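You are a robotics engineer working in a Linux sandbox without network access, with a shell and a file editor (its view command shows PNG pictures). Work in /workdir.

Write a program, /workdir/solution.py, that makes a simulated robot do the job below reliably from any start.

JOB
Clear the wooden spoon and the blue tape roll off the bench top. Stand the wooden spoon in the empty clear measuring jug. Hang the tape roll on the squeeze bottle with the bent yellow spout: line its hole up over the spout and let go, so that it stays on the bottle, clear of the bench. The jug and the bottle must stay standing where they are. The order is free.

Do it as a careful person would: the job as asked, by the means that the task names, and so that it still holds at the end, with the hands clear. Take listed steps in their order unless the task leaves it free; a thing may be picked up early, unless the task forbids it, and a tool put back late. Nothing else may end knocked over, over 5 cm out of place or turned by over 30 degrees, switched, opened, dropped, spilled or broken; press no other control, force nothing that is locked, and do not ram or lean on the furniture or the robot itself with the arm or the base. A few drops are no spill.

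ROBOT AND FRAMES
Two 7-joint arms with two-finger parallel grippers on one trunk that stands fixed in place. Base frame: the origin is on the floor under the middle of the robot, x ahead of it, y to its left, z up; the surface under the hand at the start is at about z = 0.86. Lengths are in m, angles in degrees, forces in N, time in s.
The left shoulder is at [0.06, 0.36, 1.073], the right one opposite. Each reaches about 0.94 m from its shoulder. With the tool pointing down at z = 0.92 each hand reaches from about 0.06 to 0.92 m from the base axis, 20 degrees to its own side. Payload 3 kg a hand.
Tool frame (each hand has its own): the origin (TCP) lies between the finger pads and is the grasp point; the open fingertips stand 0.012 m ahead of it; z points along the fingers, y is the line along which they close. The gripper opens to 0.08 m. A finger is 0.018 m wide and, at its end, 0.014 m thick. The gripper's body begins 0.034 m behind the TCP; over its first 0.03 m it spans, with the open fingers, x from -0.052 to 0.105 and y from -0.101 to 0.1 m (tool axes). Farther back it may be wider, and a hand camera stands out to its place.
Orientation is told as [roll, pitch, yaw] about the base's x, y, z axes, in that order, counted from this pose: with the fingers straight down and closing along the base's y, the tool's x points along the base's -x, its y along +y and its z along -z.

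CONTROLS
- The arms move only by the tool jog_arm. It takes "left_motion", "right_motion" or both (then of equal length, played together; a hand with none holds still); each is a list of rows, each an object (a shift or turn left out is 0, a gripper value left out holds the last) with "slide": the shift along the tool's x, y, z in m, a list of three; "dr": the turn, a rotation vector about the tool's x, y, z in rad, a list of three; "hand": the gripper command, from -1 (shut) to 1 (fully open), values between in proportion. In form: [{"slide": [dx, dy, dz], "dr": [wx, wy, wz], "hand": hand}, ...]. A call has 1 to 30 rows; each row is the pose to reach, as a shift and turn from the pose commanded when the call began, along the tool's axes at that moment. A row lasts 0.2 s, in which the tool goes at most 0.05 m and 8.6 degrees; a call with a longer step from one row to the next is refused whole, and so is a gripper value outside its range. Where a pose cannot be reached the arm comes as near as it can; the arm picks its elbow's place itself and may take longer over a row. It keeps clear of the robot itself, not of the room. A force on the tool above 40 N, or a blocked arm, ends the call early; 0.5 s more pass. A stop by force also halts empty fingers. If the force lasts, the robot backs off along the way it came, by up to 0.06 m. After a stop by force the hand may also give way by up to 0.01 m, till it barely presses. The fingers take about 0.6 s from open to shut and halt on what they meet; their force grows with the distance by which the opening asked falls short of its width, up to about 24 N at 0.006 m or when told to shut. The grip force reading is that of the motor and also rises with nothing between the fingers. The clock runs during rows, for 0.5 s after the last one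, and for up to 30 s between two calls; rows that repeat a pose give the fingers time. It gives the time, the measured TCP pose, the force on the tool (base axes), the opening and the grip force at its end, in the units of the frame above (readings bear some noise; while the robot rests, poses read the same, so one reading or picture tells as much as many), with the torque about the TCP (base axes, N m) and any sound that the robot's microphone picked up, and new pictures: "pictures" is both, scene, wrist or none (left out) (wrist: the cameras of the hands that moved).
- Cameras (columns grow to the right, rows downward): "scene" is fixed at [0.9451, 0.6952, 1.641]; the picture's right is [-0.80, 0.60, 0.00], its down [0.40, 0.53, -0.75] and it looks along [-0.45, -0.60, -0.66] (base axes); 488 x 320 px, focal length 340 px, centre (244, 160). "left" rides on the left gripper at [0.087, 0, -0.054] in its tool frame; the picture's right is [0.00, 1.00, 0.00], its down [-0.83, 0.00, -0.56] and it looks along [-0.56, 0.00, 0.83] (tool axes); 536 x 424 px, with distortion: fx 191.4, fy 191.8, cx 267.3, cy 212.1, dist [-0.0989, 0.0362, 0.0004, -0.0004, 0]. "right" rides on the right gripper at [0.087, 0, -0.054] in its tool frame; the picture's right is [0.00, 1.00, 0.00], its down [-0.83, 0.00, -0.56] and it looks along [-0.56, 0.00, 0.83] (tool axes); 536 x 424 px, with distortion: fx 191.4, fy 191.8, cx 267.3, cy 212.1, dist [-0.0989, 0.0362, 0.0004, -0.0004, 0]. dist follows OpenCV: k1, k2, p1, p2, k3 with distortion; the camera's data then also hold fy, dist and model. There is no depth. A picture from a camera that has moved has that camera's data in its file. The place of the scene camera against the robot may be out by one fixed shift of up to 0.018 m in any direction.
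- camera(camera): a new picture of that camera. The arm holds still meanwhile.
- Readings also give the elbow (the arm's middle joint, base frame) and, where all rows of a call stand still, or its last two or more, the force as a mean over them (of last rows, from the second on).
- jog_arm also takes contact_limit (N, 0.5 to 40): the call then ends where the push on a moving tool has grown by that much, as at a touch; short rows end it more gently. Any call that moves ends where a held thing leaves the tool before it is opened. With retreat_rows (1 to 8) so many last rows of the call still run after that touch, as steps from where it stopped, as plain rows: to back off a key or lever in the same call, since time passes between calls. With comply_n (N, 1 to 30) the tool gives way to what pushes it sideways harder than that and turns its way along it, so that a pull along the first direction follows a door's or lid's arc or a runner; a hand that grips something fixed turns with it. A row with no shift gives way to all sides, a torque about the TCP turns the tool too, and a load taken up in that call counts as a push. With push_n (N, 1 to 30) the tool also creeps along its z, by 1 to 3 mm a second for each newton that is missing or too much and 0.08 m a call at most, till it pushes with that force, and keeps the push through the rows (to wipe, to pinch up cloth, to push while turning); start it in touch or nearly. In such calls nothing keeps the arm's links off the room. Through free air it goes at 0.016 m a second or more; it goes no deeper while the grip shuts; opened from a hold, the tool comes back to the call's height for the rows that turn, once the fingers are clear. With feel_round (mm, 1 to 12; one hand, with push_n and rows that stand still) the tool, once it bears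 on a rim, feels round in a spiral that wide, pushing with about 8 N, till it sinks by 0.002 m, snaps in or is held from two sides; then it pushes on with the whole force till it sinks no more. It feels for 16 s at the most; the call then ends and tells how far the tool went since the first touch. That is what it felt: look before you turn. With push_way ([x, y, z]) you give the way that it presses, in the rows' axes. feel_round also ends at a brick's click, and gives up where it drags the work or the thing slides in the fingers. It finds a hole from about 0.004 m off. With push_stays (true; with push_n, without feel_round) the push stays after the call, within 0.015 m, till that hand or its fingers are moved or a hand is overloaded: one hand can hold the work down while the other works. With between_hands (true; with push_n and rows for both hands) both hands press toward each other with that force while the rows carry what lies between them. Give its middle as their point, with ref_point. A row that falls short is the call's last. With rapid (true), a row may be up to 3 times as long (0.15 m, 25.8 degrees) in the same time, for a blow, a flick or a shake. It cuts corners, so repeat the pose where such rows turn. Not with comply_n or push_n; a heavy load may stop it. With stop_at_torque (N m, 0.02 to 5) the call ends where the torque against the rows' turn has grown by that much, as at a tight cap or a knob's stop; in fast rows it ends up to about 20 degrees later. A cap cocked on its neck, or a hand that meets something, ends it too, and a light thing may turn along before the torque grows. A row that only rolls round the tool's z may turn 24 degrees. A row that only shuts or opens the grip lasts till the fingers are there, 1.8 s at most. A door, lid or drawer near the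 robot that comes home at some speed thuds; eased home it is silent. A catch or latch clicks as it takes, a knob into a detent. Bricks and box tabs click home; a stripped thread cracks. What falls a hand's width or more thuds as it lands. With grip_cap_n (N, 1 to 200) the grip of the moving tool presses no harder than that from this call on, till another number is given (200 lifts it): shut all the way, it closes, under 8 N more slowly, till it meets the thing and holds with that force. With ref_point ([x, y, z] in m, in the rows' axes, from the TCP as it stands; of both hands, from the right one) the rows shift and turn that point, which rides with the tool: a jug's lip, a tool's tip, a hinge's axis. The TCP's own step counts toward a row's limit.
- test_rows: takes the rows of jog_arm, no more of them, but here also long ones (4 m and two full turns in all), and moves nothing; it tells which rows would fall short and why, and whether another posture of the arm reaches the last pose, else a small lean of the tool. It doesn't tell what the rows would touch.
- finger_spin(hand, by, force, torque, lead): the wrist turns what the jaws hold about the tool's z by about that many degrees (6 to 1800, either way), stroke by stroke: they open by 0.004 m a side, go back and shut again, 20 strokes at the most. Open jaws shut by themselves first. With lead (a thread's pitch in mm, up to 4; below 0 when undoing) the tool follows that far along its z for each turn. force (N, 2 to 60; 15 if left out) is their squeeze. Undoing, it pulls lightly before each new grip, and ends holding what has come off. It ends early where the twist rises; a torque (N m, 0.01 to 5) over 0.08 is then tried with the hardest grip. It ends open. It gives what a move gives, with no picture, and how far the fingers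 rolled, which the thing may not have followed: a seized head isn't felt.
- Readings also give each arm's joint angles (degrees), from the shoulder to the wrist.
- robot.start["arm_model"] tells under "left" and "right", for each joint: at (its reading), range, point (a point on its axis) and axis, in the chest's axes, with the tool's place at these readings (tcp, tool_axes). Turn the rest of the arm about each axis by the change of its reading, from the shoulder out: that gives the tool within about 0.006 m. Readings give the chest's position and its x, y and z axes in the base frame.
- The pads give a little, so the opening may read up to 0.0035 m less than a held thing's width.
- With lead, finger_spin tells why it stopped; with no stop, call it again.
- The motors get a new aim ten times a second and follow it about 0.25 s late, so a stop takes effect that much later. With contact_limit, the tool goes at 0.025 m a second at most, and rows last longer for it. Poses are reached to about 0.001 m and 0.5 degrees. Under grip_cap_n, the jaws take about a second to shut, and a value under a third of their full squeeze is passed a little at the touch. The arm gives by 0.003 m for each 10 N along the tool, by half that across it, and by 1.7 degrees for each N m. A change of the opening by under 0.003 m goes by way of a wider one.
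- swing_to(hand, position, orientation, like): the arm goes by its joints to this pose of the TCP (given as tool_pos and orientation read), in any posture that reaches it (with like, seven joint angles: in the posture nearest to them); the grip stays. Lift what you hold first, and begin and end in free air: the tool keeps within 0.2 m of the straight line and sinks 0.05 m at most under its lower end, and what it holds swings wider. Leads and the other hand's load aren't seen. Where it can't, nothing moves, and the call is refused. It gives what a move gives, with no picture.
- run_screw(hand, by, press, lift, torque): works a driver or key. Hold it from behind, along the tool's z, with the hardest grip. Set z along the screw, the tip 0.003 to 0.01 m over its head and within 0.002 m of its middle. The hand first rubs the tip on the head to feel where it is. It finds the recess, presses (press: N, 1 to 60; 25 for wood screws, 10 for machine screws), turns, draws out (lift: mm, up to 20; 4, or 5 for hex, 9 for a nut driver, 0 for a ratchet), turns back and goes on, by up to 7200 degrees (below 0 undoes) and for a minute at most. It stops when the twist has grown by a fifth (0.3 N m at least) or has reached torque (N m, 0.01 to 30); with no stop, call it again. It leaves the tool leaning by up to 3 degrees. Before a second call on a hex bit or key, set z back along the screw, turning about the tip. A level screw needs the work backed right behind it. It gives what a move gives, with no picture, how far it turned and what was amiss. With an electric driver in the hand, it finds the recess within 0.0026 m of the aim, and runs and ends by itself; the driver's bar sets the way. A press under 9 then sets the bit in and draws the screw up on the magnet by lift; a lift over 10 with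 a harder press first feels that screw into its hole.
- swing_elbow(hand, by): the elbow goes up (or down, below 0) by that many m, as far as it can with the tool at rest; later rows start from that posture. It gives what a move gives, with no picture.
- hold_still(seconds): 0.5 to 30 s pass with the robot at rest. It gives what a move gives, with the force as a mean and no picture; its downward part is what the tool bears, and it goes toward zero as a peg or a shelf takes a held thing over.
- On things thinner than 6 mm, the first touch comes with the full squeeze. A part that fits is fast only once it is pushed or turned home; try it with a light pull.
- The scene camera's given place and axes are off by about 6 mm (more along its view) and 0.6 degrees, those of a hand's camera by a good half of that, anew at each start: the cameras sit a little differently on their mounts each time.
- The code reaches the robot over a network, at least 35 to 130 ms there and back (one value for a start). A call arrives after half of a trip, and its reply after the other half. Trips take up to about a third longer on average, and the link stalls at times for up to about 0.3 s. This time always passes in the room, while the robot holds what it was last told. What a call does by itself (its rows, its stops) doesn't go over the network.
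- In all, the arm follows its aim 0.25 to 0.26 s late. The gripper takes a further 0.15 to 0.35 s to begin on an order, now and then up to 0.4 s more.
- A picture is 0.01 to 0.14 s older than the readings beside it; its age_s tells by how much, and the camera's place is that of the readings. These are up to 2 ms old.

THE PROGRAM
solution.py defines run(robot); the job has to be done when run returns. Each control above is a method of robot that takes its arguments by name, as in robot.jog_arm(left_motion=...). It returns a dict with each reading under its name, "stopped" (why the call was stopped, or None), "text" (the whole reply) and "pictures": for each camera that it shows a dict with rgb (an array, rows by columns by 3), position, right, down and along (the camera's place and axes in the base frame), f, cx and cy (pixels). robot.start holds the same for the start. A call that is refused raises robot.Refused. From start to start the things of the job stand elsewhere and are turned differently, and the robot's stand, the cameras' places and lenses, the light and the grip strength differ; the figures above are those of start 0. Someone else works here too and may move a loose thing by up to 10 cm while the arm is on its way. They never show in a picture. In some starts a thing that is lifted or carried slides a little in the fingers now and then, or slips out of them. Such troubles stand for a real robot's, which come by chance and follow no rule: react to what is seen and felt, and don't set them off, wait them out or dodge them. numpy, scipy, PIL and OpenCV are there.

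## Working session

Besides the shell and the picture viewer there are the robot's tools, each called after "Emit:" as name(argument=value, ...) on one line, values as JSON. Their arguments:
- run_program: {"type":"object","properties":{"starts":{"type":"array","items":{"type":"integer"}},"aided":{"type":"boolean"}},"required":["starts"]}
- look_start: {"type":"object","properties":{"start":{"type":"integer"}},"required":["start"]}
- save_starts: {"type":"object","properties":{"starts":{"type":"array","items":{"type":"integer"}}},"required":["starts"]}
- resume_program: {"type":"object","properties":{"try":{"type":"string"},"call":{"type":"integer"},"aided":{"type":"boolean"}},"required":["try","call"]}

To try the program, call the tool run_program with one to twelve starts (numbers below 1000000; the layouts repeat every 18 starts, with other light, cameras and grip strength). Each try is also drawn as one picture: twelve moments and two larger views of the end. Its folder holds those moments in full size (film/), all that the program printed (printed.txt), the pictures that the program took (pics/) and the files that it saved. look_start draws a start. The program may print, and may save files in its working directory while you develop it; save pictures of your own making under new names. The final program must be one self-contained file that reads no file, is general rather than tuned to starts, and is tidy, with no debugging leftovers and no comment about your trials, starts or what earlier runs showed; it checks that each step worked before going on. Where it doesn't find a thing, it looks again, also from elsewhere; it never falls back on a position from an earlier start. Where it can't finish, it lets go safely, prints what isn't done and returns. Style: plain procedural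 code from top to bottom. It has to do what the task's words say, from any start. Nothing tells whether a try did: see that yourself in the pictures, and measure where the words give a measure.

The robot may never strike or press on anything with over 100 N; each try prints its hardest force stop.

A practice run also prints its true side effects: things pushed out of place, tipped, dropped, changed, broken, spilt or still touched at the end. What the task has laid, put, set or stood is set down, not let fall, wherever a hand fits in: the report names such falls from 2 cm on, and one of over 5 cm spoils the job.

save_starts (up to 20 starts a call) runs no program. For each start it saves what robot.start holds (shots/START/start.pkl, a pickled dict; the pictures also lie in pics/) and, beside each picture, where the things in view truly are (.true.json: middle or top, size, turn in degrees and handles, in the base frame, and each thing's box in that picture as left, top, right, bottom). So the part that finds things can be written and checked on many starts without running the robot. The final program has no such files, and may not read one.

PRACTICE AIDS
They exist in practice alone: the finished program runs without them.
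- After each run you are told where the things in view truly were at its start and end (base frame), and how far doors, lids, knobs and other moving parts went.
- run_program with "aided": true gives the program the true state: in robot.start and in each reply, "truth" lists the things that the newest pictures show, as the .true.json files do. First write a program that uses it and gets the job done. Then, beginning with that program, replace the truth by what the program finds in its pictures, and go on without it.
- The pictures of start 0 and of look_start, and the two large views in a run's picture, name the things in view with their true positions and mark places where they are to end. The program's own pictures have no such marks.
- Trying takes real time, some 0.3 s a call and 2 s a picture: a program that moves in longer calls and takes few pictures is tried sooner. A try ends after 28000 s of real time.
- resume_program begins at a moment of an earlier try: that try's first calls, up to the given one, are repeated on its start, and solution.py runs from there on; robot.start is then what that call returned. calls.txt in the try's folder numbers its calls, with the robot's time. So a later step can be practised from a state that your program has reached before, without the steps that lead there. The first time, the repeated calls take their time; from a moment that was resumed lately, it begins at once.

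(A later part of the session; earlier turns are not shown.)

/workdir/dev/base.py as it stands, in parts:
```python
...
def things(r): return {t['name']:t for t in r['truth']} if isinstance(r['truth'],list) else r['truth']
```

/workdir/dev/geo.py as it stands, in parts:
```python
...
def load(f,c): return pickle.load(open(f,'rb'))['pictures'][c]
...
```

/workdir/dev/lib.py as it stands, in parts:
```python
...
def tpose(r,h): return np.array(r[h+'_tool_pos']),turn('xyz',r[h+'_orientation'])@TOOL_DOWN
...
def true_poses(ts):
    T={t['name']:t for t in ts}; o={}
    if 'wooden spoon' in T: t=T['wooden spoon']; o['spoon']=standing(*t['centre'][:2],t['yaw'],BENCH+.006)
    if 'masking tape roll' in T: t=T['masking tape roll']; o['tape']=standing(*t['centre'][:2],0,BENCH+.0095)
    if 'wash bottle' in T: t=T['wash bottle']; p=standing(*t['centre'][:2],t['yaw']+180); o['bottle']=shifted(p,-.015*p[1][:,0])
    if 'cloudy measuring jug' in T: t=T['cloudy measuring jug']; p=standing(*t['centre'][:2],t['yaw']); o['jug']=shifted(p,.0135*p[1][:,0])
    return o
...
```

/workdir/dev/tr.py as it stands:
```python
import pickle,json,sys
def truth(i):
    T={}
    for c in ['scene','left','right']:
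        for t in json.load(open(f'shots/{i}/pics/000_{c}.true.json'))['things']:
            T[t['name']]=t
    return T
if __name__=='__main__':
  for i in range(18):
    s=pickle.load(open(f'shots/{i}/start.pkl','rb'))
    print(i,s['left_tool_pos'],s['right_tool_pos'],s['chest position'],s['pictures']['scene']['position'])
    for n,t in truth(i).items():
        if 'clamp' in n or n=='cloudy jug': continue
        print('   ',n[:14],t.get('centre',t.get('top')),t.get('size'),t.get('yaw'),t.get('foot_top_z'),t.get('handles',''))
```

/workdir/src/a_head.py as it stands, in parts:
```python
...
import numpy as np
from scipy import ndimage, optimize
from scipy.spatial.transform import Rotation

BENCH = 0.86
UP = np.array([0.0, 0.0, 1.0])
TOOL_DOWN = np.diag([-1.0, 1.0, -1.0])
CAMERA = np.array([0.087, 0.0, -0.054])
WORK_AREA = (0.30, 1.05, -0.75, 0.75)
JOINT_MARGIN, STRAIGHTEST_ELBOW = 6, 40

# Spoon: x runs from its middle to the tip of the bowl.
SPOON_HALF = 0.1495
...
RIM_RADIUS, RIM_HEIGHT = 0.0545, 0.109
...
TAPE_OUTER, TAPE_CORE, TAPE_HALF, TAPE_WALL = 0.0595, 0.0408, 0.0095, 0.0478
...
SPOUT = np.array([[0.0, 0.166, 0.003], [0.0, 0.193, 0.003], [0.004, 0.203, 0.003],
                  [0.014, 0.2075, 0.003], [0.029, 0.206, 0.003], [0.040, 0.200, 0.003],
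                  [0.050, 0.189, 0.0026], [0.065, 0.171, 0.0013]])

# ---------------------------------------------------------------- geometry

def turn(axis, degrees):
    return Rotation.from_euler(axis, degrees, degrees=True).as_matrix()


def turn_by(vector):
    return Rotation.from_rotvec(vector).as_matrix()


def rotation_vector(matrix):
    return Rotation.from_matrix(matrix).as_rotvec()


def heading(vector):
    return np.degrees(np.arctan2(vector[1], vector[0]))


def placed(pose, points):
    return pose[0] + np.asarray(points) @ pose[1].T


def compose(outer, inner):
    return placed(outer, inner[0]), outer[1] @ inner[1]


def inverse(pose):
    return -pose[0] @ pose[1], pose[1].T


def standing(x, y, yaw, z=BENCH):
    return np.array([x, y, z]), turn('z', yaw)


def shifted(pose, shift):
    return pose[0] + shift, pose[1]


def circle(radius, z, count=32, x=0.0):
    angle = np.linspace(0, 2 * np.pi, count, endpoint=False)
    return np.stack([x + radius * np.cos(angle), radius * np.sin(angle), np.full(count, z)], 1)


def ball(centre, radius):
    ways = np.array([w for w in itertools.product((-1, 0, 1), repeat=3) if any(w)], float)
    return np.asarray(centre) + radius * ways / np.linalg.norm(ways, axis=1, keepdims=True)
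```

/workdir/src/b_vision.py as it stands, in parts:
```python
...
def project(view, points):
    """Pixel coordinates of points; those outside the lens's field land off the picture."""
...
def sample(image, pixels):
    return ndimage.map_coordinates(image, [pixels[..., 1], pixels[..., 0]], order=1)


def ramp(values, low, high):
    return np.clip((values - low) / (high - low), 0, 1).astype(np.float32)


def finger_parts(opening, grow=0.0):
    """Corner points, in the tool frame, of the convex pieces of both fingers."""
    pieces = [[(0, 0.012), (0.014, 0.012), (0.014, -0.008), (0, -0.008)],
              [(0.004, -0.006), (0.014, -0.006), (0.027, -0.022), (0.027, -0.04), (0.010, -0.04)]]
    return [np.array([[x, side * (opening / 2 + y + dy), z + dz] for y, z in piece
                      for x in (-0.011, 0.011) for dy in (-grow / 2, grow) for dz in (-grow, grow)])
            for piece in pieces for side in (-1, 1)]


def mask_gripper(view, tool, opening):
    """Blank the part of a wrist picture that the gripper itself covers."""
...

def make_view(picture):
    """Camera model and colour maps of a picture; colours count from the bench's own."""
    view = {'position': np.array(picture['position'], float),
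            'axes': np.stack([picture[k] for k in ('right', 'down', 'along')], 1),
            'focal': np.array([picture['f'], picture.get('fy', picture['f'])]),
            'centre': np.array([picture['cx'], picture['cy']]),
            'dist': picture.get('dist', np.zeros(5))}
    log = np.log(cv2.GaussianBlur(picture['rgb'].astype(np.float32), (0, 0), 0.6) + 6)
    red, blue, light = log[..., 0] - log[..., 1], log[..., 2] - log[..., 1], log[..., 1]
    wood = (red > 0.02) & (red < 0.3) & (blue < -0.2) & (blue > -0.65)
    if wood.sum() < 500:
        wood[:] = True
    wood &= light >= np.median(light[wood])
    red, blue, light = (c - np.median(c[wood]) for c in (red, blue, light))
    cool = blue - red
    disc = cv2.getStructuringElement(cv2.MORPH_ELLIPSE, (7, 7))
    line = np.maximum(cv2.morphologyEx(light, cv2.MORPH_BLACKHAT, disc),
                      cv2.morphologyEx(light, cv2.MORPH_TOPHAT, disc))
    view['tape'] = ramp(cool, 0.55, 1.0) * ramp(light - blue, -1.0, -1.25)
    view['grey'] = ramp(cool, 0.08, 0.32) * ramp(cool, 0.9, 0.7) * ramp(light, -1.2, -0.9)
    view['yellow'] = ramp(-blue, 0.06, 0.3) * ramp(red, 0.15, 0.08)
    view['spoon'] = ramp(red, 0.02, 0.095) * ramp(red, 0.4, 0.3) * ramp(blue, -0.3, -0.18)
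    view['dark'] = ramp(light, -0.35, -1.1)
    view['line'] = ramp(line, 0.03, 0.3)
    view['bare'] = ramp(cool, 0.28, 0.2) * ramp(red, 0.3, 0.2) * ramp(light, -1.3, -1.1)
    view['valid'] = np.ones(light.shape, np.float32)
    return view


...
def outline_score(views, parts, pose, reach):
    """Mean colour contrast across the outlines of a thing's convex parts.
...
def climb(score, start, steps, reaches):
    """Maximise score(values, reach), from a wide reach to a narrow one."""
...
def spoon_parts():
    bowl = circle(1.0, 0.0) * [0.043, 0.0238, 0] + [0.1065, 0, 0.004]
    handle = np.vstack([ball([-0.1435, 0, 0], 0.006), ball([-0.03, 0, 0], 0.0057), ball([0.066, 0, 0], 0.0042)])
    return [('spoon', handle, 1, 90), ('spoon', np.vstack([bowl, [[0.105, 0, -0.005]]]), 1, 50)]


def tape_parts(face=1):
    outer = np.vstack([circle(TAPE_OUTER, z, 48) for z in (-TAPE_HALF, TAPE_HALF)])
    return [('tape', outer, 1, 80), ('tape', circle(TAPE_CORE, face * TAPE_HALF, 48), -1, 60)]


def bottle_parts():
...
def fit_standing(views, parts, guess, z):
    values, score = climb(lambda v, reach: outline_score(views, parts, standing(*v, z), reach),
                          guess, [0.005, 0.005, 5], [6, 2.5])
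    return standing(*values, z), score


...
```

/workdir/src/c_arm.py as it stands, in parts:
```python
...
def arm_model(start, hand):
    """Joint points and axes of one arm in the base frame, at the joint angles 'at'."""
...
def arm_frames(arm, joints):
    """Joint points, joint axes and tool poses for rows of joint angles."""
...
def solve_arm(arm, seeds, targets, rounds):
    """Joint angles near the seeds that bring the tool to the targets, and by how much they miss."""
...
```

View /workdir/dev/a.png

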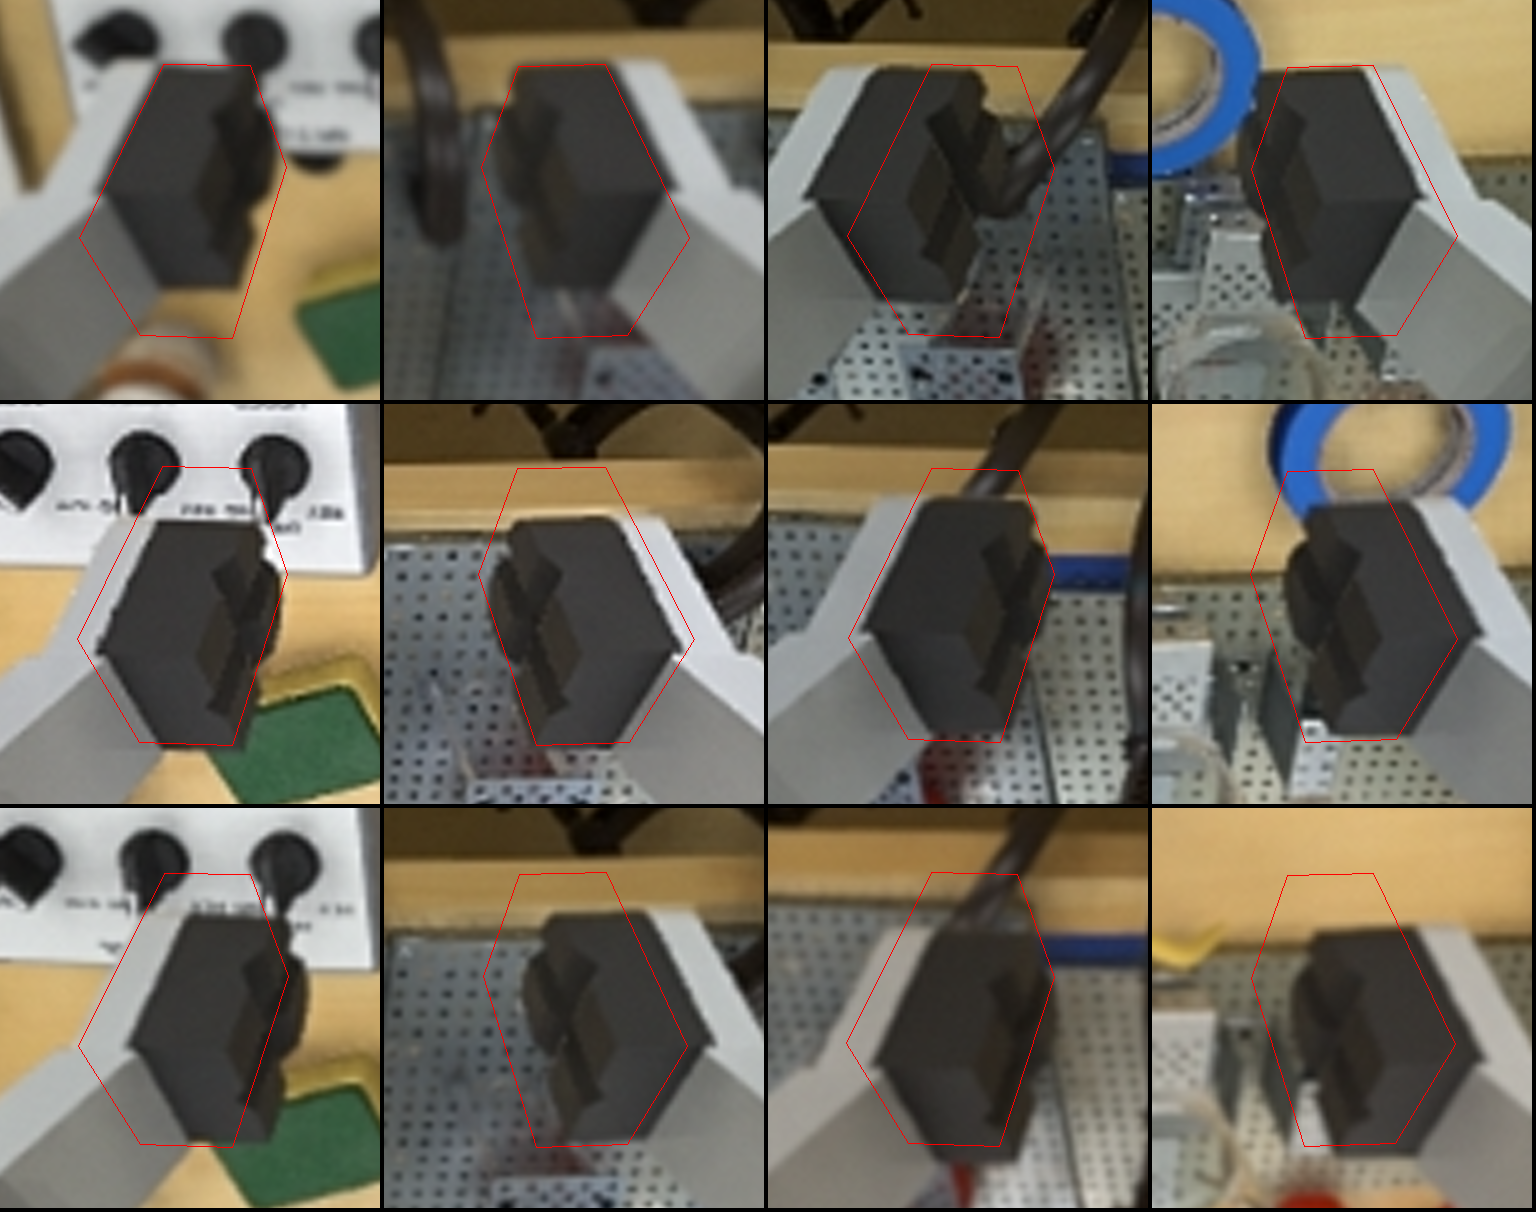

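```bash
cd /workdir && cat > dev/t6.py <<'EOF'
from lib import *
def pad_parts(opening,y0,y1,z0):
    return [('pad',np.array([[x,side*(opening/2+y),z] for x in(-.009,.009) for y in (y0,y1) for z in (.012,z0)]),1,60) for side in(-1,1)]
def local(r,h):
    v=make_view(r['pictures'][h]); T=tpose(r,h)
    v['position']=(v['position']-T[0])@T[1]; v['axes']=T[1].T@v['axes']; v['pad']=v['dark']
    return v
SH=[float(x) for x in sys.argv[1:]] or [0.0005,0.0095,-0.0045]
O=[];E0=[];E1=[]
for f in sorted(glob.glob('runs/011_*/survey.pkl')):
    D=pickle.load(open(f,'rb')); T=true_poses(sum([d['truth'] for d in D],[]))
    off={}
    for h in('left','right'):
        V=[local(d,h) for d in D if h in d['pictures']]
        parts=pad_parts(0.08,*SH)
        d,s=climb(lambda v,reach:outline_score(V,parts,(v,np.eye(3)),reach),[0,0,0],[.003]*3,[12,5,2])
        off[h]=-d; O.append(-d)
        full,s2=climb(lambda v,reach:outline_score(V,pad_parts(0.08,*v[3:]),(v[:3],np.eye(3)),reach),[*d,*SH],[.001]*6,[2.5,2])
        print(f[14:16],h,-1000*d,'s%.2f'%s,1000*full,'%.2f'%s2)
    for E,k in((E0,0),(E1,1)):
        e=[]
        for h in('left','right'):
          V=[]
          for d in D[1:]:
            if h in d['pictures']:
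                v=make_view(d['pictures'][h]); t=tpose(d,h); v['position']=v['position']+k*t[1]@off[h]; mask_gripper(v,t,0.08); V.append(v)
          for n,parts,z in [('spoon',spoon_parts(),BENCH+.006),('tape',tape_parts(),BENCH+TAPE_HALF),('bottle',bottle_parts(),BENCH)]:
            if h=='right' and n!='spoon': continue
            p,s=fit_standing(V,parts,[*T[n][0][:2],heading(T[n][1][:,0])],z); e+=list(1000*(p[0]-T[n][0])[:2])
        E.append(e)
print(1000*np.mean(O,0),1000*np.std(O,0))
for E in(E0,E1): print(np.round(E,1)); print(np.mean(E,0),np.std(E,0))
EOF
python3 dev/t6.py
```

```text
19 left [ 1.857 -2.287  4.273] s0.53 [-12.377   2.448   1.901   5.276  15.745  -4.935] 0.63
19 right [ 2.129 -3.327  1.703] s0.55 [-9.938  3.56   2.521  3.913 14.112 -4.361] 0.64
20 left [-3.341  2.099  4.908] s0.56 [-5.148 -2.315  0.232  4.324 14.954 -4.73 ] 0.61
20 right [-6.985 -2.6   -0.474] s0.57 [ 2.597  2.775  2.597  2.602 12.338 -3.871] 0.64
22 left [ 3.786 -2.281  4.96 ] s0.61 [-7.01   2.347 -4.233  1.837 11.319 -3.611] 0.65
22 right [-2.15   0.35   2.543] s0.58 [ 1.723 -0.336 -3.766  0.763  9.808 -2.874] 0.65
23 left [3.03  0.653 0.473] s0.60 [-12.448  -0.773   5.369   4.388  15.125  -4.847] 0.65
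23 right [ 2.101  3.339 -4.836] s0.61 [-7.493 -3.547  7.523  2.637 12.732 -3.711] 0.67
25 left [-0.979 -1.71   3.22 ] s0.59 [-5.198  1.848  0.144  3.153 13.435 -4.178] 0.65
25 right [ 3.212 -0.56   2.013] s0.56 [-9.998  0.652  1.638  3.358 13.688 -4.152] 0.63
26 left [-2.512  4.378  1.205] s0.57 [-3.687 -4.759  2.282  3.297 13.38  -4.351] 0.64
26 right [-5.124 -1.926  3.15 ] s0.59 [-0.912  1.991  0.203  3.276 13.356 -4.385] 0.65
28 left [ 0.632 -0.065  1.245] s0.53 [-8.314 -0.033  3.057  3.891 14.165 -4.201] 0.63
28 right [-0.334 -2.257  4.623] s0.56 [-9.195  2.349  0.74   4.845 15.313 -4.873] 0.64
31 left [-3.102  3.557  1.342] s0.57 [ 0.787 -3.691 -1.025  1.466 11.02  -3.35 ] 0.63
31 right [-0.669  0.073 -0.947] s0.50 [-3.788  0.004  2.798  2.865 12.132 -3.619] 0.60
33 left [1.582 0.669 2.634] s0.61 [-6.766 -0.712 -0.119  2.694 12.636 -4.027] 0.65
33 right [0.075 0.55  2.387] s0.56 [-11.148  -0.716   4.771   5.496  16.432  -5.218] 0.62
34 left [ 0.787 -3.25   0.271] s0.55 [-9.209  3.524  4.849  4.148 14.72  -4.335] 0.64
34 right [-2.586 -1.619  4.532] s0.58 [-2.909  1.637 -1.802  2.873 13.078 -4.131] 0.67
[-0.429 -0.311  1.961] [2.837 2.239 2.323]
[[  3.2  -6.3   1.4  -1.1   3.1   0.2   2.1  -0. ]
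 [ -4.4  -7.   -4.   -0.9  -3.2  -3.1  -4.5   0.6]
 [  8.    0.9   5.7   3.5   4.8   1.3  -0.1   3.2]
 [  1.9   0.6  -0.9  -0.9   2.4  -1.6  -1.4  -6.2]
 [ -3.1   1.6   0.7   1.1  -0.1   0.7  -2.4   0.5]
 [ -4.  -10.1  -3.4  -7.7  -3.4  -5.3  -2.8   0.7]
 [  0.7  -0.4   0.4  -1.3   0.5  -1.4   1.7   6.9]
 [ -4.6  -4.2  -3.9  -4.3  -4.8  -4.8  -4.   -0.1]
 [  0.8  -2.9  -0.2  -1.4   1.2  -1.3   1.5  -0. ]
 [ -0.    1.1  -2.8   1.2  -1.1   1.9   0.2   5.4]]
[-0.156 -2.669 -0.687 -1.193 -0.05  -1.352 -0.98   1.11 ] [3.8   3.886 2.835 2.931 2.931 2.327 2.287 3.391]
[[-1.  -5.6 -1.4 -3.1 -1.  -2.6 -0.8 -3.5]
 [-1.1  0.3 -0.6 -0.1 -1.4 -0.2  2.7 -2.9]
 [ 1.8  0.9  0.8 -0.5 -0.2 -0.9  0.2  1.8]
 [-1.1  1.  -3.9 -0.2 -0.6 -0.9 -0.6 -0.5]
 [-2.9  1.1 -0.9 -1.4 -1.4 -0.9 -7.6  3. ]
 [-1.7 -4.5 -1.7 -4.1 -1.5 -1.2  1.9 -2.9]
 [-0.5  0.  -0.9 -1.6 -1.1 -1.7 -0.3  1.8]
 [-2.6  0.3 -2.5 -0.8 -2.5 -1.4 -3.1  0.3]
 [-1.4 -1.2 -3.4 -1.9 -1.3 -1.4  0.9 -1.1]
 [-0.9 -2.1 -3.6 -2.  -1.9 -1.4  1.1 -0.3]]
[-1.149 -0.984 -1.813 -1.567 -1.283 -1.25  -0.55  -0.411] [1.214 2.258 1.428 1.226 0.605 0.609 2.798 2.099]
```

```bash
cd /workdir && for a in "0.0012 0.0102 -0.0036" "0.0016 0.0108 -0.0036" "0.0020 0.0114 -0.0036"; do python3 dev/t6.py $a | tail -23 | sed -n '1p;23p'; done
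```

```text
[ 0.921 -0.304  2.159] [2.879 2.278 2.35 ]
[-2.517 -1.097 -3.142 -1.488 -2.651 -1.249 -1.749 -0.393] [1.174 2.267 1.392 1.234 0.567 0.562 2.87  2.121]
[ 1.845 -0.303  1.589] [2.91  2.306 2.384]
[-3.171 -1.585 -3.656 -1.248 -3.271 -1.234 -2.446  0.107] [1.17  2.368 1.274 1.229 0.562 0.51  2.847 2.223]
[ 2.775 -0.307  1.012] [2.953 2.328 2.406]
[-3.788 -2.056 -4.18  -1.037 -3.852 -1.126 -3.15   0.587] [1.198 2.364 1.191 1.275 0.536 0.542 2.909 2.402]
```

```bash
cd /workdir && sed -i "s/'centre': np.array(\[picture\['cx'\], picture\['cy'\]\]),/'centre': np.array([picture['cx'], picture['cy']]) - 0.5,/" src/b_vision.py && for a in "0.0005 0.0095 -0.0045" "0.001 0.0102 -0.0045" "0.001 0.0105 -0.004" "0.0012 0.0102 -0.0036"; do python3 dev/t6.py $a | tail -23 | sed -n '1p;23p'; done
```

```text
[-0.244 -0.57   2.107] [2.846 2.238 2.315]
[-0.264 -0.31  -0.863 -0.557 -0.726 -0.728  0.324  0.606] [1.256 2.272 1.3   1.247 0.586 0.549 2.801 2.162]
[ 0.965 -0.571  1.501] [2.858 2.264 2.34 ]
[-1.179 -0.808 -1.652 -0.317 -1.633 -0.732 -0.336  0.678] [1.261 2.348 1.256 1.254 0.641 0.459 2.409 1.809]
[ 1.464 -0.569  1.761] [2.88  2.272 2.345]
[-1.747 -0.764 -2.199 -0.34  -2.152 -0.745 -0.896  0.596] [1.224 2.33  1.241 1.232 0.613 0.491 2.421 1.831]
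[ 1.117 -0.567  2.309] [2.878 2.273 2.356]
[-1.687 -0.353 -2.188 -0.487 -2.079 -0.702 -0.896  0.616] [1.189 2.293 1.275 1.206 0.559 0.517 2.832 2.125]
```

```bash
cd /workdir && python3 - <<'EOF'
s=open('src/a_head.py').read()
s=s.replace("from scipy import ndimage, optimize\nfrom scipy.spatial.transform import Rotation\n",
"from scipy import ndimage, optimize\nfrom scipy.spatial.distance import cdist\nfrom scipy.spatial.transform import Rotation, Slerp\n")
s=s.replace("CAMERA = np.array([0.087, 0.0, -0.054])\n","CAMERA = np.array([0.087, 0.0, -0.054])\nHANDS = {'left': 1, 'right': -1}\n")
s=s.replace('''def circle(''','''def apart(first, second):
    """Distance and angle between two poses."""
    return (np.linalg.norm(first[0] - second[0]),
            np.degrees(np.linalg.norm(rotation_vector(first[1].T @ second[1]))))


def stacked(poses):
    return np.array([pose[0] for pose in poses]), np.array([pose[1] for pose in poses])


def around(pose, reach):
    return pose[0][0] - reach, pose[0][0] + reach, pose[0][1] - reach, pose[0][1] + reach


def circle(''')
open('src/a_head.py','w').write(s)
EOF
cat >> src/c_arm.py <<'EOF'


def first_guesses(arm, places):
    """Three elbow-up postures facing each place, with the wrist rolled differently."""
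    toward = places - arm['points'][0]
    joints = np.tile(ELBOW_UP, (3, len(places), 1))
    joints[..., 0] = heading(toward.T) * arm['axes'][0, 2]
    joints[..., 6] = arm['range'][:, 6].mean() + np.array([[-110], [0], [110]])
    return joints.reshape(-1, 7)


# ---------------------------------------------------------------- keeping clear

def balls(points, radius):
    points = np.reshape(points, (-1, 3))
    return np.column_stack([points, np.broadcast_to(radius, len(points))])


def box_balls(low, high, radius):
    sides = [np.linspace(a + radius, b - radius, 1 + int(np.ceil((b - a - 2 * radius) / (1.9 * radius) - 1e-6)))
             for a, b in zip(low, high)]
    return balls(list(itertools.product(*sides)), radius)


def hand_balls():
    """The gripper's body, its camera and the wrist, as balls in the tool frame."""
    return np.vstack([box_balls((-0.022, -0.103, -0.075), (0.022, 0.103, -0.034), 0.0125),
                      box_balls((-0.028, -0.103, -0.125), (0.028, 0.103, -0.069), 0.028),
                      box_balls((-0.054, -0.021, -0.091), (-0.024, 0.021, -0.044), 0.015),
                      box_balls((0.03, -0.021, -0.091), (0.109, 0.021, -0.047), 0.015),
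                      balls([[0, y, -0.13] for y in (-0.065, 0.065)], 0.028),
                      balls([[0, 0, z] for z in (-0.145, -0.2, -0.24)], 0.055)])


def thing_balls(name, pose):
    if name == 'spoon':
        shape = [balls(np.outer(np.linspace(-0.144, 0.066, 15), [1, 0, 0]), 0.006),
                 balls([[x, y, 0.002] for x in (0.087, 0.107, 0.127) for y in (-0.013, 0.013)] + [[0.14, 0, 0.002]], 0.009)]
    elif name == 'tape':
        shape = [balls(circle(0.049, 0, 20), 0.011)]
    elif name == 'jug':
        shape = [balls(circle(0.05, RIM_HEIGHT - 0.007, 24), 0.008), balls([0, 0, 0.055], 0.05),
                 balls([[-0.086, 0, z] for z in (0.035, 0.055, 0.075, 0.096)] + [[-0.068, 0, 0.096], [0.063, 0, 0.1]], 0.011)]
    else:
        spout = np.array([np.interp(np.arange(0, 7.1, 0.5), range(len(SPOUT)), column) for column in SPOUT.T]).T
        shape = [balls([[0, 0, z] for z in (0.03, 0.055, 0.08, 0.106)], 0.037), balls([0, 0, 0.145], 0.0215),
                 balls(circle(0.0155, 0.159, 10), 0.007), balls(np.insert(spout[:, :2], 1, 0, axis=1), spout[:, 2])]
    shape = np.vstack(shape)
    return balls(placed(pose, shape[:, :3]), shape[:, 3])


def arm_balls(arm, joints, carried):
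    """Centres (a row for each posture) and radii of the balls that cover forearm, hand and load."""
    points, axes, tool = arm_frames(arm, joints)
    forearm = np.sign((arm['points'][3] - arm['points'][4]) @ arm['axes'][4]) * axes[:, 4]
    on_forearm = points[:, None, 4] + FOREARM[:, :1] * forearm[:, None] - FOREARM[:, 1:2] * axes[:, None, 5]
    on_tool = np.vstack([hand_balls(), carried])
    centres = tool[0][:, None] + on_tool[:, :3] @ tool[1].transpose(0, 2, 1)
    return np.concatenate([on_forearm, centres], 1), np.append(FOREARM[:, 2], on_tool[:, 3])


def map_clutter(views, things):
    """Distance over the bench from whatever covers it, the things of the job aside."""
    xs, ys = (np.arange(*WORK_AREA[k:k + 2], CLUTTER_CELL) for k in (0, 2))
    points = np.stack(np.meshgrid(xs, ys, [BENCH], indexing='ij'), -1)[:, :, 0]
    seen = np.array([sample(view['valid'], project(view, points)) for view in views])
    bare = np.array([sample(view['bare'], project(view, points)) for view in views])
    covered = (seen.max(0) > 0.5) & ((seen * bare).max(0) < 0.5)
    for pose in things.values():
        covered &= np.linalg.norm((points - pose[0])[..., :2], axis=-1) > 0.068
    covered = ndimage.binary_opening(covered, np.ones((2, 2)))
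    return CLUTTER_CELL * (ndimage.distance_transform_edt(~covered) - ndimage.distance_transform_edt(covered))


def crowding(job, hand, joints, carried, ignored):
    """For each posture, a cost for coming near anything, and the least gap to a known thing.

    The clutter's height is not known, so it is taken to be tall and only adds to the cost.
    """
    other = 'left' if hand == 'right' else 'right'
    centres, radii = arm_balls(job['arms'][other], joint_angles(job, other)[None], np.zeros((0, 4)))
    solids = np.vstack([balls(centres[0], radii + 0.03)[radii > 0.025]]
                       + [thing_balls(name, pose) for name, pose in job['things'].items() if name not in ignored])
    centres, radii = arm_balls(job['arms'][hand], joints, carried)
    gap = np.array([(cdist(row, solids[:, :3]) - solids[:, 3]).min(1) for row in centres]) - radii
    above = centres[..., 2] - BENCH - radii
    cells = (centres[..., :2] - WORK_AREA[::2]) / CLUTTER_CELL
    beside = ndimage.map_coordinates(job['clutter'], np.moveaxis(cells, -1, 0), order=1, mode='nearest') - radii
    cost = 0.0
    for room, margin, weight in ((gap, 0.04, 3), (above, 0.015, 3), (np.maximum(beside, above - CLUTTER_HEIGHT), 0.03, 1)):
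        lack = np.maximum(1 - room / margin, 0)
        cost = cost + weight * (lack.max(1) ** 2 + 5 * (lack ** 2).mean(1))
    return cost, gap.min(1)


def best_path(job, hand, paths, costs, ignored):
    """Of equally long lists of tool poses: the cheapest one's cost, its number and its first posture."""
    arm = job['arms'][hand]
    joints = first_guesses(arm, np.array([path[0][0] for path in paths]))
    numbers = np.tile(np.arange(len(paths)), 3)
    postures = np.zeros((len(numbers), 0, 7))
    for step in range(len(paths[0])):
        joints, miss = solve_arm(arm, joints, stacked([paths[n][step] for n in numbers]), 12 if step else 40)
        postures = np.concatenate([postures, joints[:, None]], 1)[miss < 0.001]
        joints, numbers = joints[miss < 0.001], numbers[miss < 0.001]
        if not len(numbers):
            return np.inf, None, None
    cost, gap = crowding(job, hand, postures.reshape(-1, 7), np.zeros((0, 4)), ignored)
    cost = np.where(gap > 0.001, cost, np.inf).reshape(len(numbers), -1).max(1) + np.asarray(costs)[numbers]
    slack = np.minimum(postures - arm['range'][0], arm['range'][1] - postures)
    slack[..., 3] -= STRAIGHTEST_ELBOW - 15
    cost += 3 * (np.maximum(1 - slack / 30, 0) ** 2).max(1).sum(1)
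    cost += (np.abs(postures[..., [2, 4]]).max(1) ** 2).sum(1) / 100 ** 2
    cost += np.abs(postures[:, 0] - joint_angles(job, hand)).max(1) / 400
    best = np.argmin(cost)
    return cost[best], numbers[best], postures[best, 0]


def best_crossing(job, hand, goal):
    """Postures that lead from the present one to the goal, over whatever stands between."""
    arm = job['arms'][hand]
    ends = []
    for joints in (joint_angles(job, hand), goal):
        place, spin = (part[0] for part in arm_frames(arm, joints[None])[2])
        inward = (arm['points'][0] - place) * [1, 1, 0]
        lifts = [(place + up * UP + back * inward, spin) for up in (0.07, 0.15, 0.25) for back in (0, 0.12)]
        raised = solve_arm(arm, np.tile(joints, (len(lifts), 1)), stacked(lifts), 15)[0]
        ends.append([np.linspace(joints, via, 5) for via in [joints, *raised]])
    carried = finger_balls(opening(job, hand))
    if job['held']:
        carried = np.vstack([carried, thing_balls(job['held']['name'], job['held']['pose'])])
    routes = np.array([np.vstack([out, np.linspace(out[-1], into[-1], 16)[1:-1], into[::-1]])
                       for out in ends[0] for into in ends[1]])
    cost, gap = crowding(job, hand, routes.reshape(-1, 7), carried, ())
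    cost = (cost + 100 * (gap < 0.005)).reshape(len(routes), -1).sum(1)
    return routes[np.argmin(cost + np.abs(np.diff(routes, axis=1)).max(2).sum(1) / 100)]


def finger_balls(width):
    return np.array([[0, side * (width / 2 + y), z, r] for side in (-1, 1) for y, z, r in ((0.007, 0.003, 0.009), (0.014, -0.02, 0.013))])
EOF
cat > src/d_move.py <<'EOF'


# ---------------------------------------------------------------- moving and looking

class Setback(Exception):
    """A step did not work; the hand backs out and the job goes on from what is then seen."""


def tool_pose(job, hand):
    return np.array(job['now'][hand + '_tool_pos']), turn('xyz', job['now'][hand + '_orientation']) @ TOOL_DOWN


def joint_angles(job, hand):
    return np.array(job['now'][hand + '_joint angles'])


def opening(job, hand):
    return job['now'][hand + '_gripper_width']


def jog(job, hand, rows, **options):
    job['now'] = job['robot'].jog_arm(**{hand + '_motion': rows}, **options)


def set_opening(job, hand, width):
    jog(job, hand, [{'hand': width / 0.04 - 1}] * 2)


def as_rows(start, poses):
    steps = [compose(inverse(start), pose) for pose in poses]
    return [{'slide': place.tolist(), 'dr': rotation_vector(spin).tolist()} for place, spin in steps]


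def follow(job, hand, poses, pace, **options):
    """Move the tool through the poses, by at most pace metres a row, easing in and out."""
    poses = [tool_pose(job, hand), *poses]
    lengths = [max(far, angle / 170, 1e-6) / pace for far, angle in map(apart, poses, poses[1:])]
    marks = np.append(0, np.cumsum(lengths))
    places, spins = stacked(poses)
    spins = Slerp(marks, Rotation.from_matrix(spins))
    cuts = np.linspace(0, marks[-1], int(marks[-1] / 24) + 2)
    for begin, end in zip(cuts, cuts[1:]):
        count = int(end - begin) + 3
        speeds = np.minimum(np.minimum(np.arange(1, count + 1), np.arange(count, 0, -1)), 3)
        at = np.minimum(begin + (end - begin) * np.cumsum(speeds) / speeds.sum(), end)
        way = zip(np.array([np.interp(at, marks, column) for column in places.T]).T, spins(at).as_matrix())
        rows = as_rows(tool_pose(job, hand), way)
        jog(job, hand, rows + rows[-1:], **options)
        check_hold(job)
        if job['now']['stopped']:
            break
    far, angle = apart(tool_pose(job, hand), poses[-1])
    if far > 0.005 or angle > 3:
        raise Setback(f"the {hand} hand ended {far:.3f} m short ({job['now']['stopped'] or 'out of reach'})")


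def check_hold(job):
    held = job['held']
    if held and opening(job, held['hand']) < LEAST_WIDTH[held['name']]:
        job['held'] = None
        raise Setback(f"the {held['name']} is not in the fingers")


def travel(job, hand, goal):
    """Take the arm to a posture, by the clearest way."""
    places, spins = arm_frames(job['arms'][hand], best_crossing(job, hand, goal)[1:])[2]
    follow(job, hand, zip(places, spins), 0.03 if job['held'] else 0.042)


def travel_near(job, hand, pose):
    """Take the tool to a pose in free air, or as near to it as the arm reaches."""
    arm = job['arms'][hand]
    if apart(tool_pose(job, hand), pose)[0] > 0.02:
        travel(job, hand, solve_arm(arm, first_guesses(arm, pose[0][None])[1:2], stacked([pose]), 40)[0][0])


def park(job, hand):
    travel_near(job, hand, (PARKED * [1, HANDS[hand], 1], TOOL_DOWN))


def take_view(job, hand):
    """A new wrist picture as a view, with its camera placed in the tool frame."""
    view = make_view(job['robot'].camera(camera=hand)['pictures'][hand])
    view = moved_view(view, inverse(tool_pose(job, hand)))
    view['position'] = view['position'] + job['camera_error'][hand]
    return view


def look(job, hand):
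    """A new wrist view in the base frame, without the gripper and without what it holds.

    The pose of the held thing in the fingers is measured anew on the way.
    """
    view = take_view(job, hand)
    blank(view, gripper_shapes(opening(job, hand)))
    held = job['held']
    if held and held['hand'] == hand:
        pose, score = fit_held(view, held['name'], held['pose'])
        if score > SURE[held['name']]:
            held['pose'] = pose
        held['seen'] = score > SURE[held['name']]
        blank(view, held_shapes(held['name'], held['pose']))
    return moved_view(view, tool_pose(job, hand))
EOF
python3 - <<'EOF'
s=open('/workdir/src/b_vision.py').read()
a=s.index('def finger_parts'); b=s.index('def make_view')
s=s[:a]+'''def moved_view(view, pose):
    return {**view, 'position': placed(pose, view['position']), 'axes': pose[1] @ view['axes']}


def gripper_shapes(width):
    """Corner points, in the tool frame, of convex pieces that cover the fingers and the body."""
    pieces = [[(-0.001, 0.014), (0.016, 0.014), (0.016, -0.008), (-0.001, -0.008)],
              [(0.003, -0.004), (0.016, -0.004), (0.029, -0.021), (0.029, -0.04), (0.009, -0.04)]]
    fingers = [[[x, side * (width / 2 + y), z] for y, z in piece for x in (-0.011, 0.011)]
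               for piece in pieces for side in (-1, 1)]
    body = [[[0.021, y + dy, z] for dy in (0, 0.02) for z in (-0.034, -0.07)] for y in np.arange(-0.1, 0.09, 0.02)]
    return fingers + body


def held_shapes(name, pose):
    """Convex pieces that cover a held thing, with a little to spare."""
    if name == 'spoon':
        return [placed(pose, ball([0, 0, 0], 0.002)[:, None] + part[1]).reshape(-1, 3) for part in spoon_parts()]
    section = np.array([circle(r, z, 24) for r in (0.036, 0.0615) for z in (-0.011, 0.011)])
    return [placed(pose, section[:, [k - 1, k]]).reshape(-1, 3) for k in range(24)]


def blank(view, shapes):
    for shape in shapes:
        hull = cv2.convexHull(project(view, np.array(shape)).astype(np.float32))
        cv2.fillConvexPoly(view['valid'], np.round(hull).astype(np.int32), 0.0)


'''+s[b:]
s=s.replace("ramp(light, -1.3, -1.1)","ramp(light, -0.8, -0.6)")
s+='''

def find_standing_spoon(views, jug):
    """The spoon with its tip in the jug and its handle leaning over the rim."""
    def pose(values):
        toward, lean, x, y = values
        return compose(jug, spoon_in_jug(toward, lean, [x, y, 0.005]))

    def score(values, reach):
        return outline_score(views, spoon_parts()[:1], pose(values), reach)

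    guess = max(([toward, 37, -0.028, 0] for toward in range(0, 360, 3)), key=lambda values: score(values, 6))
    values, best = climb(score, guess, [3, 3, 0.004, 0.004], [6, 2.5])
    plausible = 20 < values[1] < 50 and np.hypot(*values[2:]) < 0.05
    return pose(values), best * plausible


def find_hanging_tape(views, bottle):
    """The roll round the bottle's neck, at one of the slants at which it can come to rest."""
    fits = []
    for tilt, x, z in ((46, 17, 144), (25, 20, 165), (20, 0, 125), (0, 0, 112)):
        guess = compose(bottle, tape_on_bottle(tilt, x, z))
        pose, score = fit_free(views, tape_parts(), guess, np.eye(6)[:5] * [0.005, 0.005, 0.005, 8, 8, 0])
        height = (pose[0] - bottle[0]) @ pose[1][:, 2] / pose[1][2, 2]
        threaded = np.linalg.norm(bottle[0] + height * UP - pose[0]) < 0.045 and 0.06 < pose[0][2] - BENCH < 0.2
        fits.append((pose, score * threaded))
    return max(fits, key=lambda fit: fit[1])


def fit_free(views, parts, guess, freedoms, reaches=(8, 2.5)):
    """Refine a pose along the given freedoms, each a row (shift, turn) in the thing's own axes."""
    def pose(values):
        change = values @ freedoms
        return compose(guess, (change[:3], turn_by(np.radians(change[3:]))))

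    values, score = climb(lambda v, reach: outline_score(views, parts, pose(v), reach),
                          np.zeros(len(freedoms)), np.ones(len(freedoms)), reaches)
    return pose(values), score


def fit_held(view, name, last):
    """Pose of a held thing in the tool frame; between flat pads it can only slide and swivel."""
    parts = spoon_parts() if name == 'spoon' else tape_parts()

    def pose(values):
        swivelled = compose((np.zeros(3), turn('y', values[2])), last)
        return shifted(swivelled, [values[0], 0, values[1]])

    def score(values, reach):
        return outline_score([view], parts, pose(values), reach)

    guesses = itertools.product((-0.008, 0, 0.008), (-0.004, 0, 0.004), range(-24, 25, 6))
    values, _ = climb(score, max(guesses, key=lambda v: score(v, 12)), [0.003, 0.002, 3], [10, 3])
    askew = [[0, 0.001, 0, 0, 0, 0], [0, 0, 0, 0, 0, 1] if name == 'spoon' else [0, 0, 0, 2, 0, 0]]
    return fit_free([view], parts, pose(values), np.array(askew), [3])


def camera_error(views):
    """How far a hand's camera sits from its given place, from where it shows the open pads."""
    pads = [('dark', np.array([[x, side * y, z] for x in (-0.009, 0.009) for y in (0.0404, 0.0494)
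                               for z in (-0.0046, 0.012)]), 1, 60) for side in (-1, 1)]
    pose, score = fit_free(views, pads, (np.zeros(3), np.eye(3)), 0.003 * np.eye(6)[:3], [12, 5, 2])
    return -pose[0] if score > 0.3 else np.zeros(3)
'''
open('/workdir/src/b_vision.py','w').write(s)
s=open('/workdir/src/a_head.py').read()
s=s.replace("JOINT_MARGIN, STRAIGHTEST_ELBOW = 6, 40\n",'''PARKED = np.array([0.35, 0.62, 1.27])
CLUTTER_CELL, CLUTTER_HEIGHT = 0.01, 0.22

ELBOW_UP = np.array([0.0, 25.0, 0.0, 95.0, 0.0, 60.0, 0.0])
JOINT_MARGIN, STRAIGHTEST_ELBOW = 6, 36
# Balls that cover the forearm: distance back from the wrist, distance to the side, radius.
FOREARM = np.array([[0.0, 0.0, 0.06], [0.0, 0.075, 0.06], [0.06, 0.09, 0.036], [0.12, 0.085, 0.036],
                    [0.18, 0.05, 0.05], [0.22, 0.0, 0.06], [0.3, 0.0, 0.06]])
''')
s=s.replace('''

# ---------------------------------------------------------------- geometry
''','''
# Ways for the roll onto the bottle: first its front edge dips under the tip of the spout, then
# its back comes down over the cap. Rows are (tilt, mm along the spout, mm above the bench).
# Steep ways leave more room round the spout, flat ones ask less of the arm's reach.
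THREADINGS = [
    (0, [(20, 50, 265), (50, 66, 230), (58, 64, 202), (62, 48, 192), (62, 30, 192), (48, 20, 188), (36, 20, 182), (28, 22, 174), (24, 25, 170)]),
    (1.5, [(20, 50, 265), (38, 60, 230), (42, 60, 206), (50, 52, 196), (50, 40, 192), (50, 28, 188), (44, 20, 186), (32, 22, 178), (24, 25, 170)]),
    (5, [(20, 50, 265), (34, 56, 224), (38, 54, 206), (40, 42, 194), (40, 30, 186), (36, 22, 182), (32, 22, 178), (28, 22, 174), (24, 25, 170)])]

# Least score at which a thing counts as seen, and least opening at which it counts as held.
SURE = {'spoon': 0.25, 'tape': 0.35, 'bottle': 0.22, 'jug': 0.25}
LEAST_WIDTH = {'spoon': 0.005, 'tape': 0.012}


# ---------------------------------------------------------------- geometry
''')
s+='''

def spoon_in_jug(toward, lean, tip):
    """The spoon in the jug's frame, bowl down, its handle leaning toward a heading."""
    spin = turn('z', toward + 180) @ turn('y', 90 - lean)
    return turn('z', toward) @ tip - SPOON_HALF * spin[:, 0], spin


def tape_on_bottle(tilt, x, z):
    """The roll in the bottle's frame, front edge down by tilt; x and z are in mm."""
    return np.array([x, 0, z]) / 1000, turn('y', tilt)
'''
open('/workdir/src/a_head.py','w').write(s)
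EOF
cat > src/e_job.py <<'EOF'


# ---------------------------------------------------------------- planning the two moves

def grips(name):
    """Ways to hold a lying thing, as (cost, pose of the thing in the tool frame).

    The hand leans back about its closing axis, which keeps it more upright when the thing is
    tilted forward; its camera is behind (0) or in front (180).
    """
    if name == 'spoon':
        ways = [(0, [-0.055, 0, 0.0078], 8, 0), (3, [-0.065, 0, 0.0095], 25, 180)]
    else:
        ways = [(cost, [0, side * TAPE_WALL, 0.0065], lean, camera) for side in (-1, 1) for cost, lean, camera in
                ((0, 20, 0), (0.5, 8, 0), (0, 20, 180), (0.5, 8, 180), (0.5, 33, 180))]
    return [(cost, inverse((np.array(place), turn('y', -lean) @ turn('z', camera) @ TOOL_DOWN)))
            for cost, place, lean, camera in ways]


def drawn_back(tool, distance):
    return shifted(tool, -distance * tool[1][:, 2])


def picking_paths(name, pose, grip):
    """Tool poses high over, just over and at a lying thing; the roll can be taken anywhere round."""
    yaws = range(0, 360, 15) if name == 'tape' else [0]
    tools = [compose(compose(pose, (np.zeros(3), turn('z', yaw))), inverse(grip)) for yaw in yaws]
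    return [[shifted(tool, up * UP) for up in (0.09, 0.03, 0)] for tool in tools]


def placing_paths(job, name, grip):
    """Costs and tool poses of the ways to bring a thing home; the last pose is the hand's way off."""
    if name == 'spoon':
        ways = [(1.0 * (np.cos(np.radians(toward)) > 0.8),
                 [compose(job['things']['jug'], spoon_in_jug(toward, 30, [-0.02, 0, z])) for z in (0.145, 0.085, 0.03, 0.002)])
                for toward in range(0, 360, 15)]
    else:
        ways = [(cost, [compose(job['things']['bottle'], tape_on_bottle(*row)) for row in rows]) for cost, rows in THREADINGS]
    paths = [[compose(pose, inverse(grip)) for pose in poses] for _, poses in ways]
    return [cost for cost, _ in ways], [path + [drawn_back(path[-1], 0.06)] for path in paths]


def plan_placing(job, name, hand, grip):
    costs, paths = placing_paths(job, name, grip)
    return best_path(job, hand, paths, costs, [name])


def plan_picking(job, name):
    """The hand, grip, path number and first posture that serve best for both picking and placing."""
    plans = []
    for hand, (style, (cost, grip)) in itertools.product(HANDS, enumerate(grips(name))):
        cost += plan_placing(job, name, hand, grip)[0] + 4 * job['failed'].count((name, hand, style))
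        if np.isfinite(cost):
            paths = picking_paths(name, job['things'][name], grip)
            more, number, posture = best_path(job, hand, paths, np.zeros(len(paths)), [name])
            plans.append((cost + more, hand, style, grip, number, posture))
    plans = [plan for plan in plans if np.isfinite(plan[0])]
    if not plans:
        raise Setback(f'no arm can both reach the {name} and bring it home')
    return min(plans, key=lambda plan: plan[0])[1:]
EOF
cat > dev/lib.py <<'EOF'
import glob,pickle,sys,time
sys.path.insert(0,'/workdir/dev')
exec(''.join(open(f).read() for f in sorted(glob.glob('/workdir/src/[a-z]_*.py'))))
from geo import save,hcat,vcat
from tr import truth as truth0
np.set_printoptions(precision=3,suppress=True,linewidth=170)
def tpose(r,h): return np.array(r[h+'_tool_pos']),turn('xyz',r[h+'_orientation'])@TOOL_DOWN
def tview(r,h,e=np.zeros(3)):
    v=make_view(r['pictures'][h]); v['rgb']=r['pictures'][h]['rgb']
    if h!='scene':
        T=tpose(r,h); v=moved_view(v,inverse(T)); v['position']=v['position']+e; blank(v,gripper_shapes(r[h+'_gripper_width'])); v=moved_view(v,T)
    return v
def true_poses(ts):
    T={t['name']:t for t in ts}; o={}
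    if 'wooden spoon' in T: t=T['wooden spoon']; o['spoon']=standing(*t['centre'][:2],t['yaw'],BENCH+.006)
    if 'masking tape roll' in T: t=T['masking tape roll']; o['tape']=standing(*t['centre'][:2],0,BENCH+.0095)
    if 'wash bottle' in T: t=T['wash bottle']; p=standing(*t['centre'][:2],t['yaw']+180); o['bottle']=shifted(p,-.015*p[1][:,0])
    if 'cloudy measuring jug' in T: t=T['cloudy measuring jug']; p=standing(*t['centre'][:2],t['yaw']); o['jug']=shifted(p,.0135*p[1][:,0])
    return o
def err(p,t): return '%5.1f %5.1f %6.1f'%(*(1000*(p[0]-t[0])[:2]),heading((t[1].T@p[1])[:,0]))
def draw(v,parts,pose,im=None,col=(255,0,0)):
    im=np.ascontiguousarray(v['rgb']).copy() if im is None else im
    for n,P,s,k in parts:
        h=cv2.convexHull(project(v,placed(pose,P)).astype(np.float32)); cv2.polylines(im,[np.round(h*16).astype(np.int32)],True,col,1,cv2.LINE_AA,4)
    return im
EOF
cat > dev/t7.py <<'EOF'
from lib import *
print(len(hand_balls()))
for i in range(18):
    s=pickle.load(open(f'shots/{i}/start.pkl','rb'))
    job={'now':dict(s),'arms':{h:arm_model(s,h) for h in HANDS},'things':true_poses(list(truth0(i).values())),'held':None,'failed':[]}
    f=glob.glob(f'runs/011_start{i+18}/survey.pkl')
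    if f:
        D=pickle.load(open(f[0],'rb')); V=[tview(d,list(d['pictures'])[0]) for d in D[1:]]
    else: V=[tview(s,h) for h in('left','right','scene')]
    job['clutter']=map_clutter(V,job['things'])
    for h in HANDS:
        arm=job['arms'][h]; p=(PARKED*[1,HANDS[h],1],TOOL_DOWN)
        q,m=solve_arm(arm,first_guesses(arm,p[0][None])[1:2],stacked([p]),40); job['now'][h+'_joint angles']=q[0]
    for n in('spoon','tape'):
        t0=time.time()
        try:
            hand,style,grip,num,q=plan_picking(job,n)
        except Setback as e: print(i,e); continue
        t=time.time()-t0
        paths=picking_paths(n,job['things'][n],grip); c1=best_path(job,hand,paths,np.zeros(len(paths)),[n])[0]
        c2,k,q2=plan_placing(job,n,hand,grip)
        print(i,n,hand,style,'pick %.1f'%c1,num,q.round(),'place %.1f'%c2,k,q2.round(),'%.1fs'%t)
EOF
python3 dev/t7.py
```

```text
61
0 spoon right 0 pick 1.5 0 [ 15.  -3.   4. 142.  -2.  33.   9.] place 0.1 19 [ -0.  25.  -6.  69.  -2. 138.  -7.] 0.2s
0 tape left 6 pick 0.1 21 [-13.  17.   4. 114.   8.  45. -60.] place 4.1 0 [ 25.  10.   2.  97. -12.  77. -70.] 0.4s
1 no arm can both reach the spoon and bring it home
1 tape left 8 pick 0.1 11 [ 12.  15.   8. 114.  -2.  60.   6.] place 5.8 1 [  -9.   36.   25.   60.   -3.   90. -109.] 0.3s
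2 spoon right 1 pick 0.3 0 [ 54.  22.  -3. 104. -20.  71. -45.] place 0.4 12 [  -9.  -12.    0.  111.    5.  115. -171.] 0.2s
2 tape left 8 pick 0.6 17 [  1.   4.   0. 130.  10.  49.  69.] place 4.1 0 [  4.  -2.   7. 112.  13.  69. -89.] 0.4s
3 spoon right 0 pick 1.1 0 [ 37.  20.  -1. 109.  -9.  46.  59.] place 0.1 8 [ -1.  24.  -7.  70.   5. 138.   2.] 0.2s
3 tape left 3 pick 0.3 1 [ -14.   20.   16.  110.  -11.   43. -156.] place 4.3 0 [ -2.  10.  13.  99.   9.  65. -59.] 0.3s
4 spoon right 0 pick 0.3 0 [37. 38. -4. 80. -6. 61. 84.] place 0.3 17 [ 11.  28. -14.  68. -34. 119. -55.] 0.1s
4 tape left 6 pick 0.1 21 [-17.  15.   4. 116.   8.  45. -64.] place 4.2 0 [ 13.  -3.   4. 114. -13.  67. -97.] 0.5s
5 no arm can both reach the spoon and bring it home
5 tape left 3 pick 0.2 13 [-8. 32.  8. 87. -2. 69. 15.] place 4.1 0 [ 11.  22.  19.  83.   5.  75. -80.] 0.4s
6 spoon right 0 pick 0.2 0 [  9.  21.  20. 110.  -0.  46. -56.] place 0.1 21 [ -3.  10.  -7.  91.   7. 131.   7.] 0.2s
6 tape left 8 pick 0.2 8 [  2.  32.   0.  87.  -8.  65. -55.] place 4.1 0 [ -2.  14.  16.  93.   8.  71. -79.] 0.4sTraceback (most recent call last):
  File "/workdir/dev/t7.py", line 17, in <module>
    hand,style,grip,num,q=plan_picking(job,n)
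                          ~~~~~~~~~~~~^^^^^^^
  File "<string>", line 784, in plan_picking
  File "<string>", line 776, in plan_placing
  File "<string>", line 767, in placing_paths
KeyError: 'jug'
```

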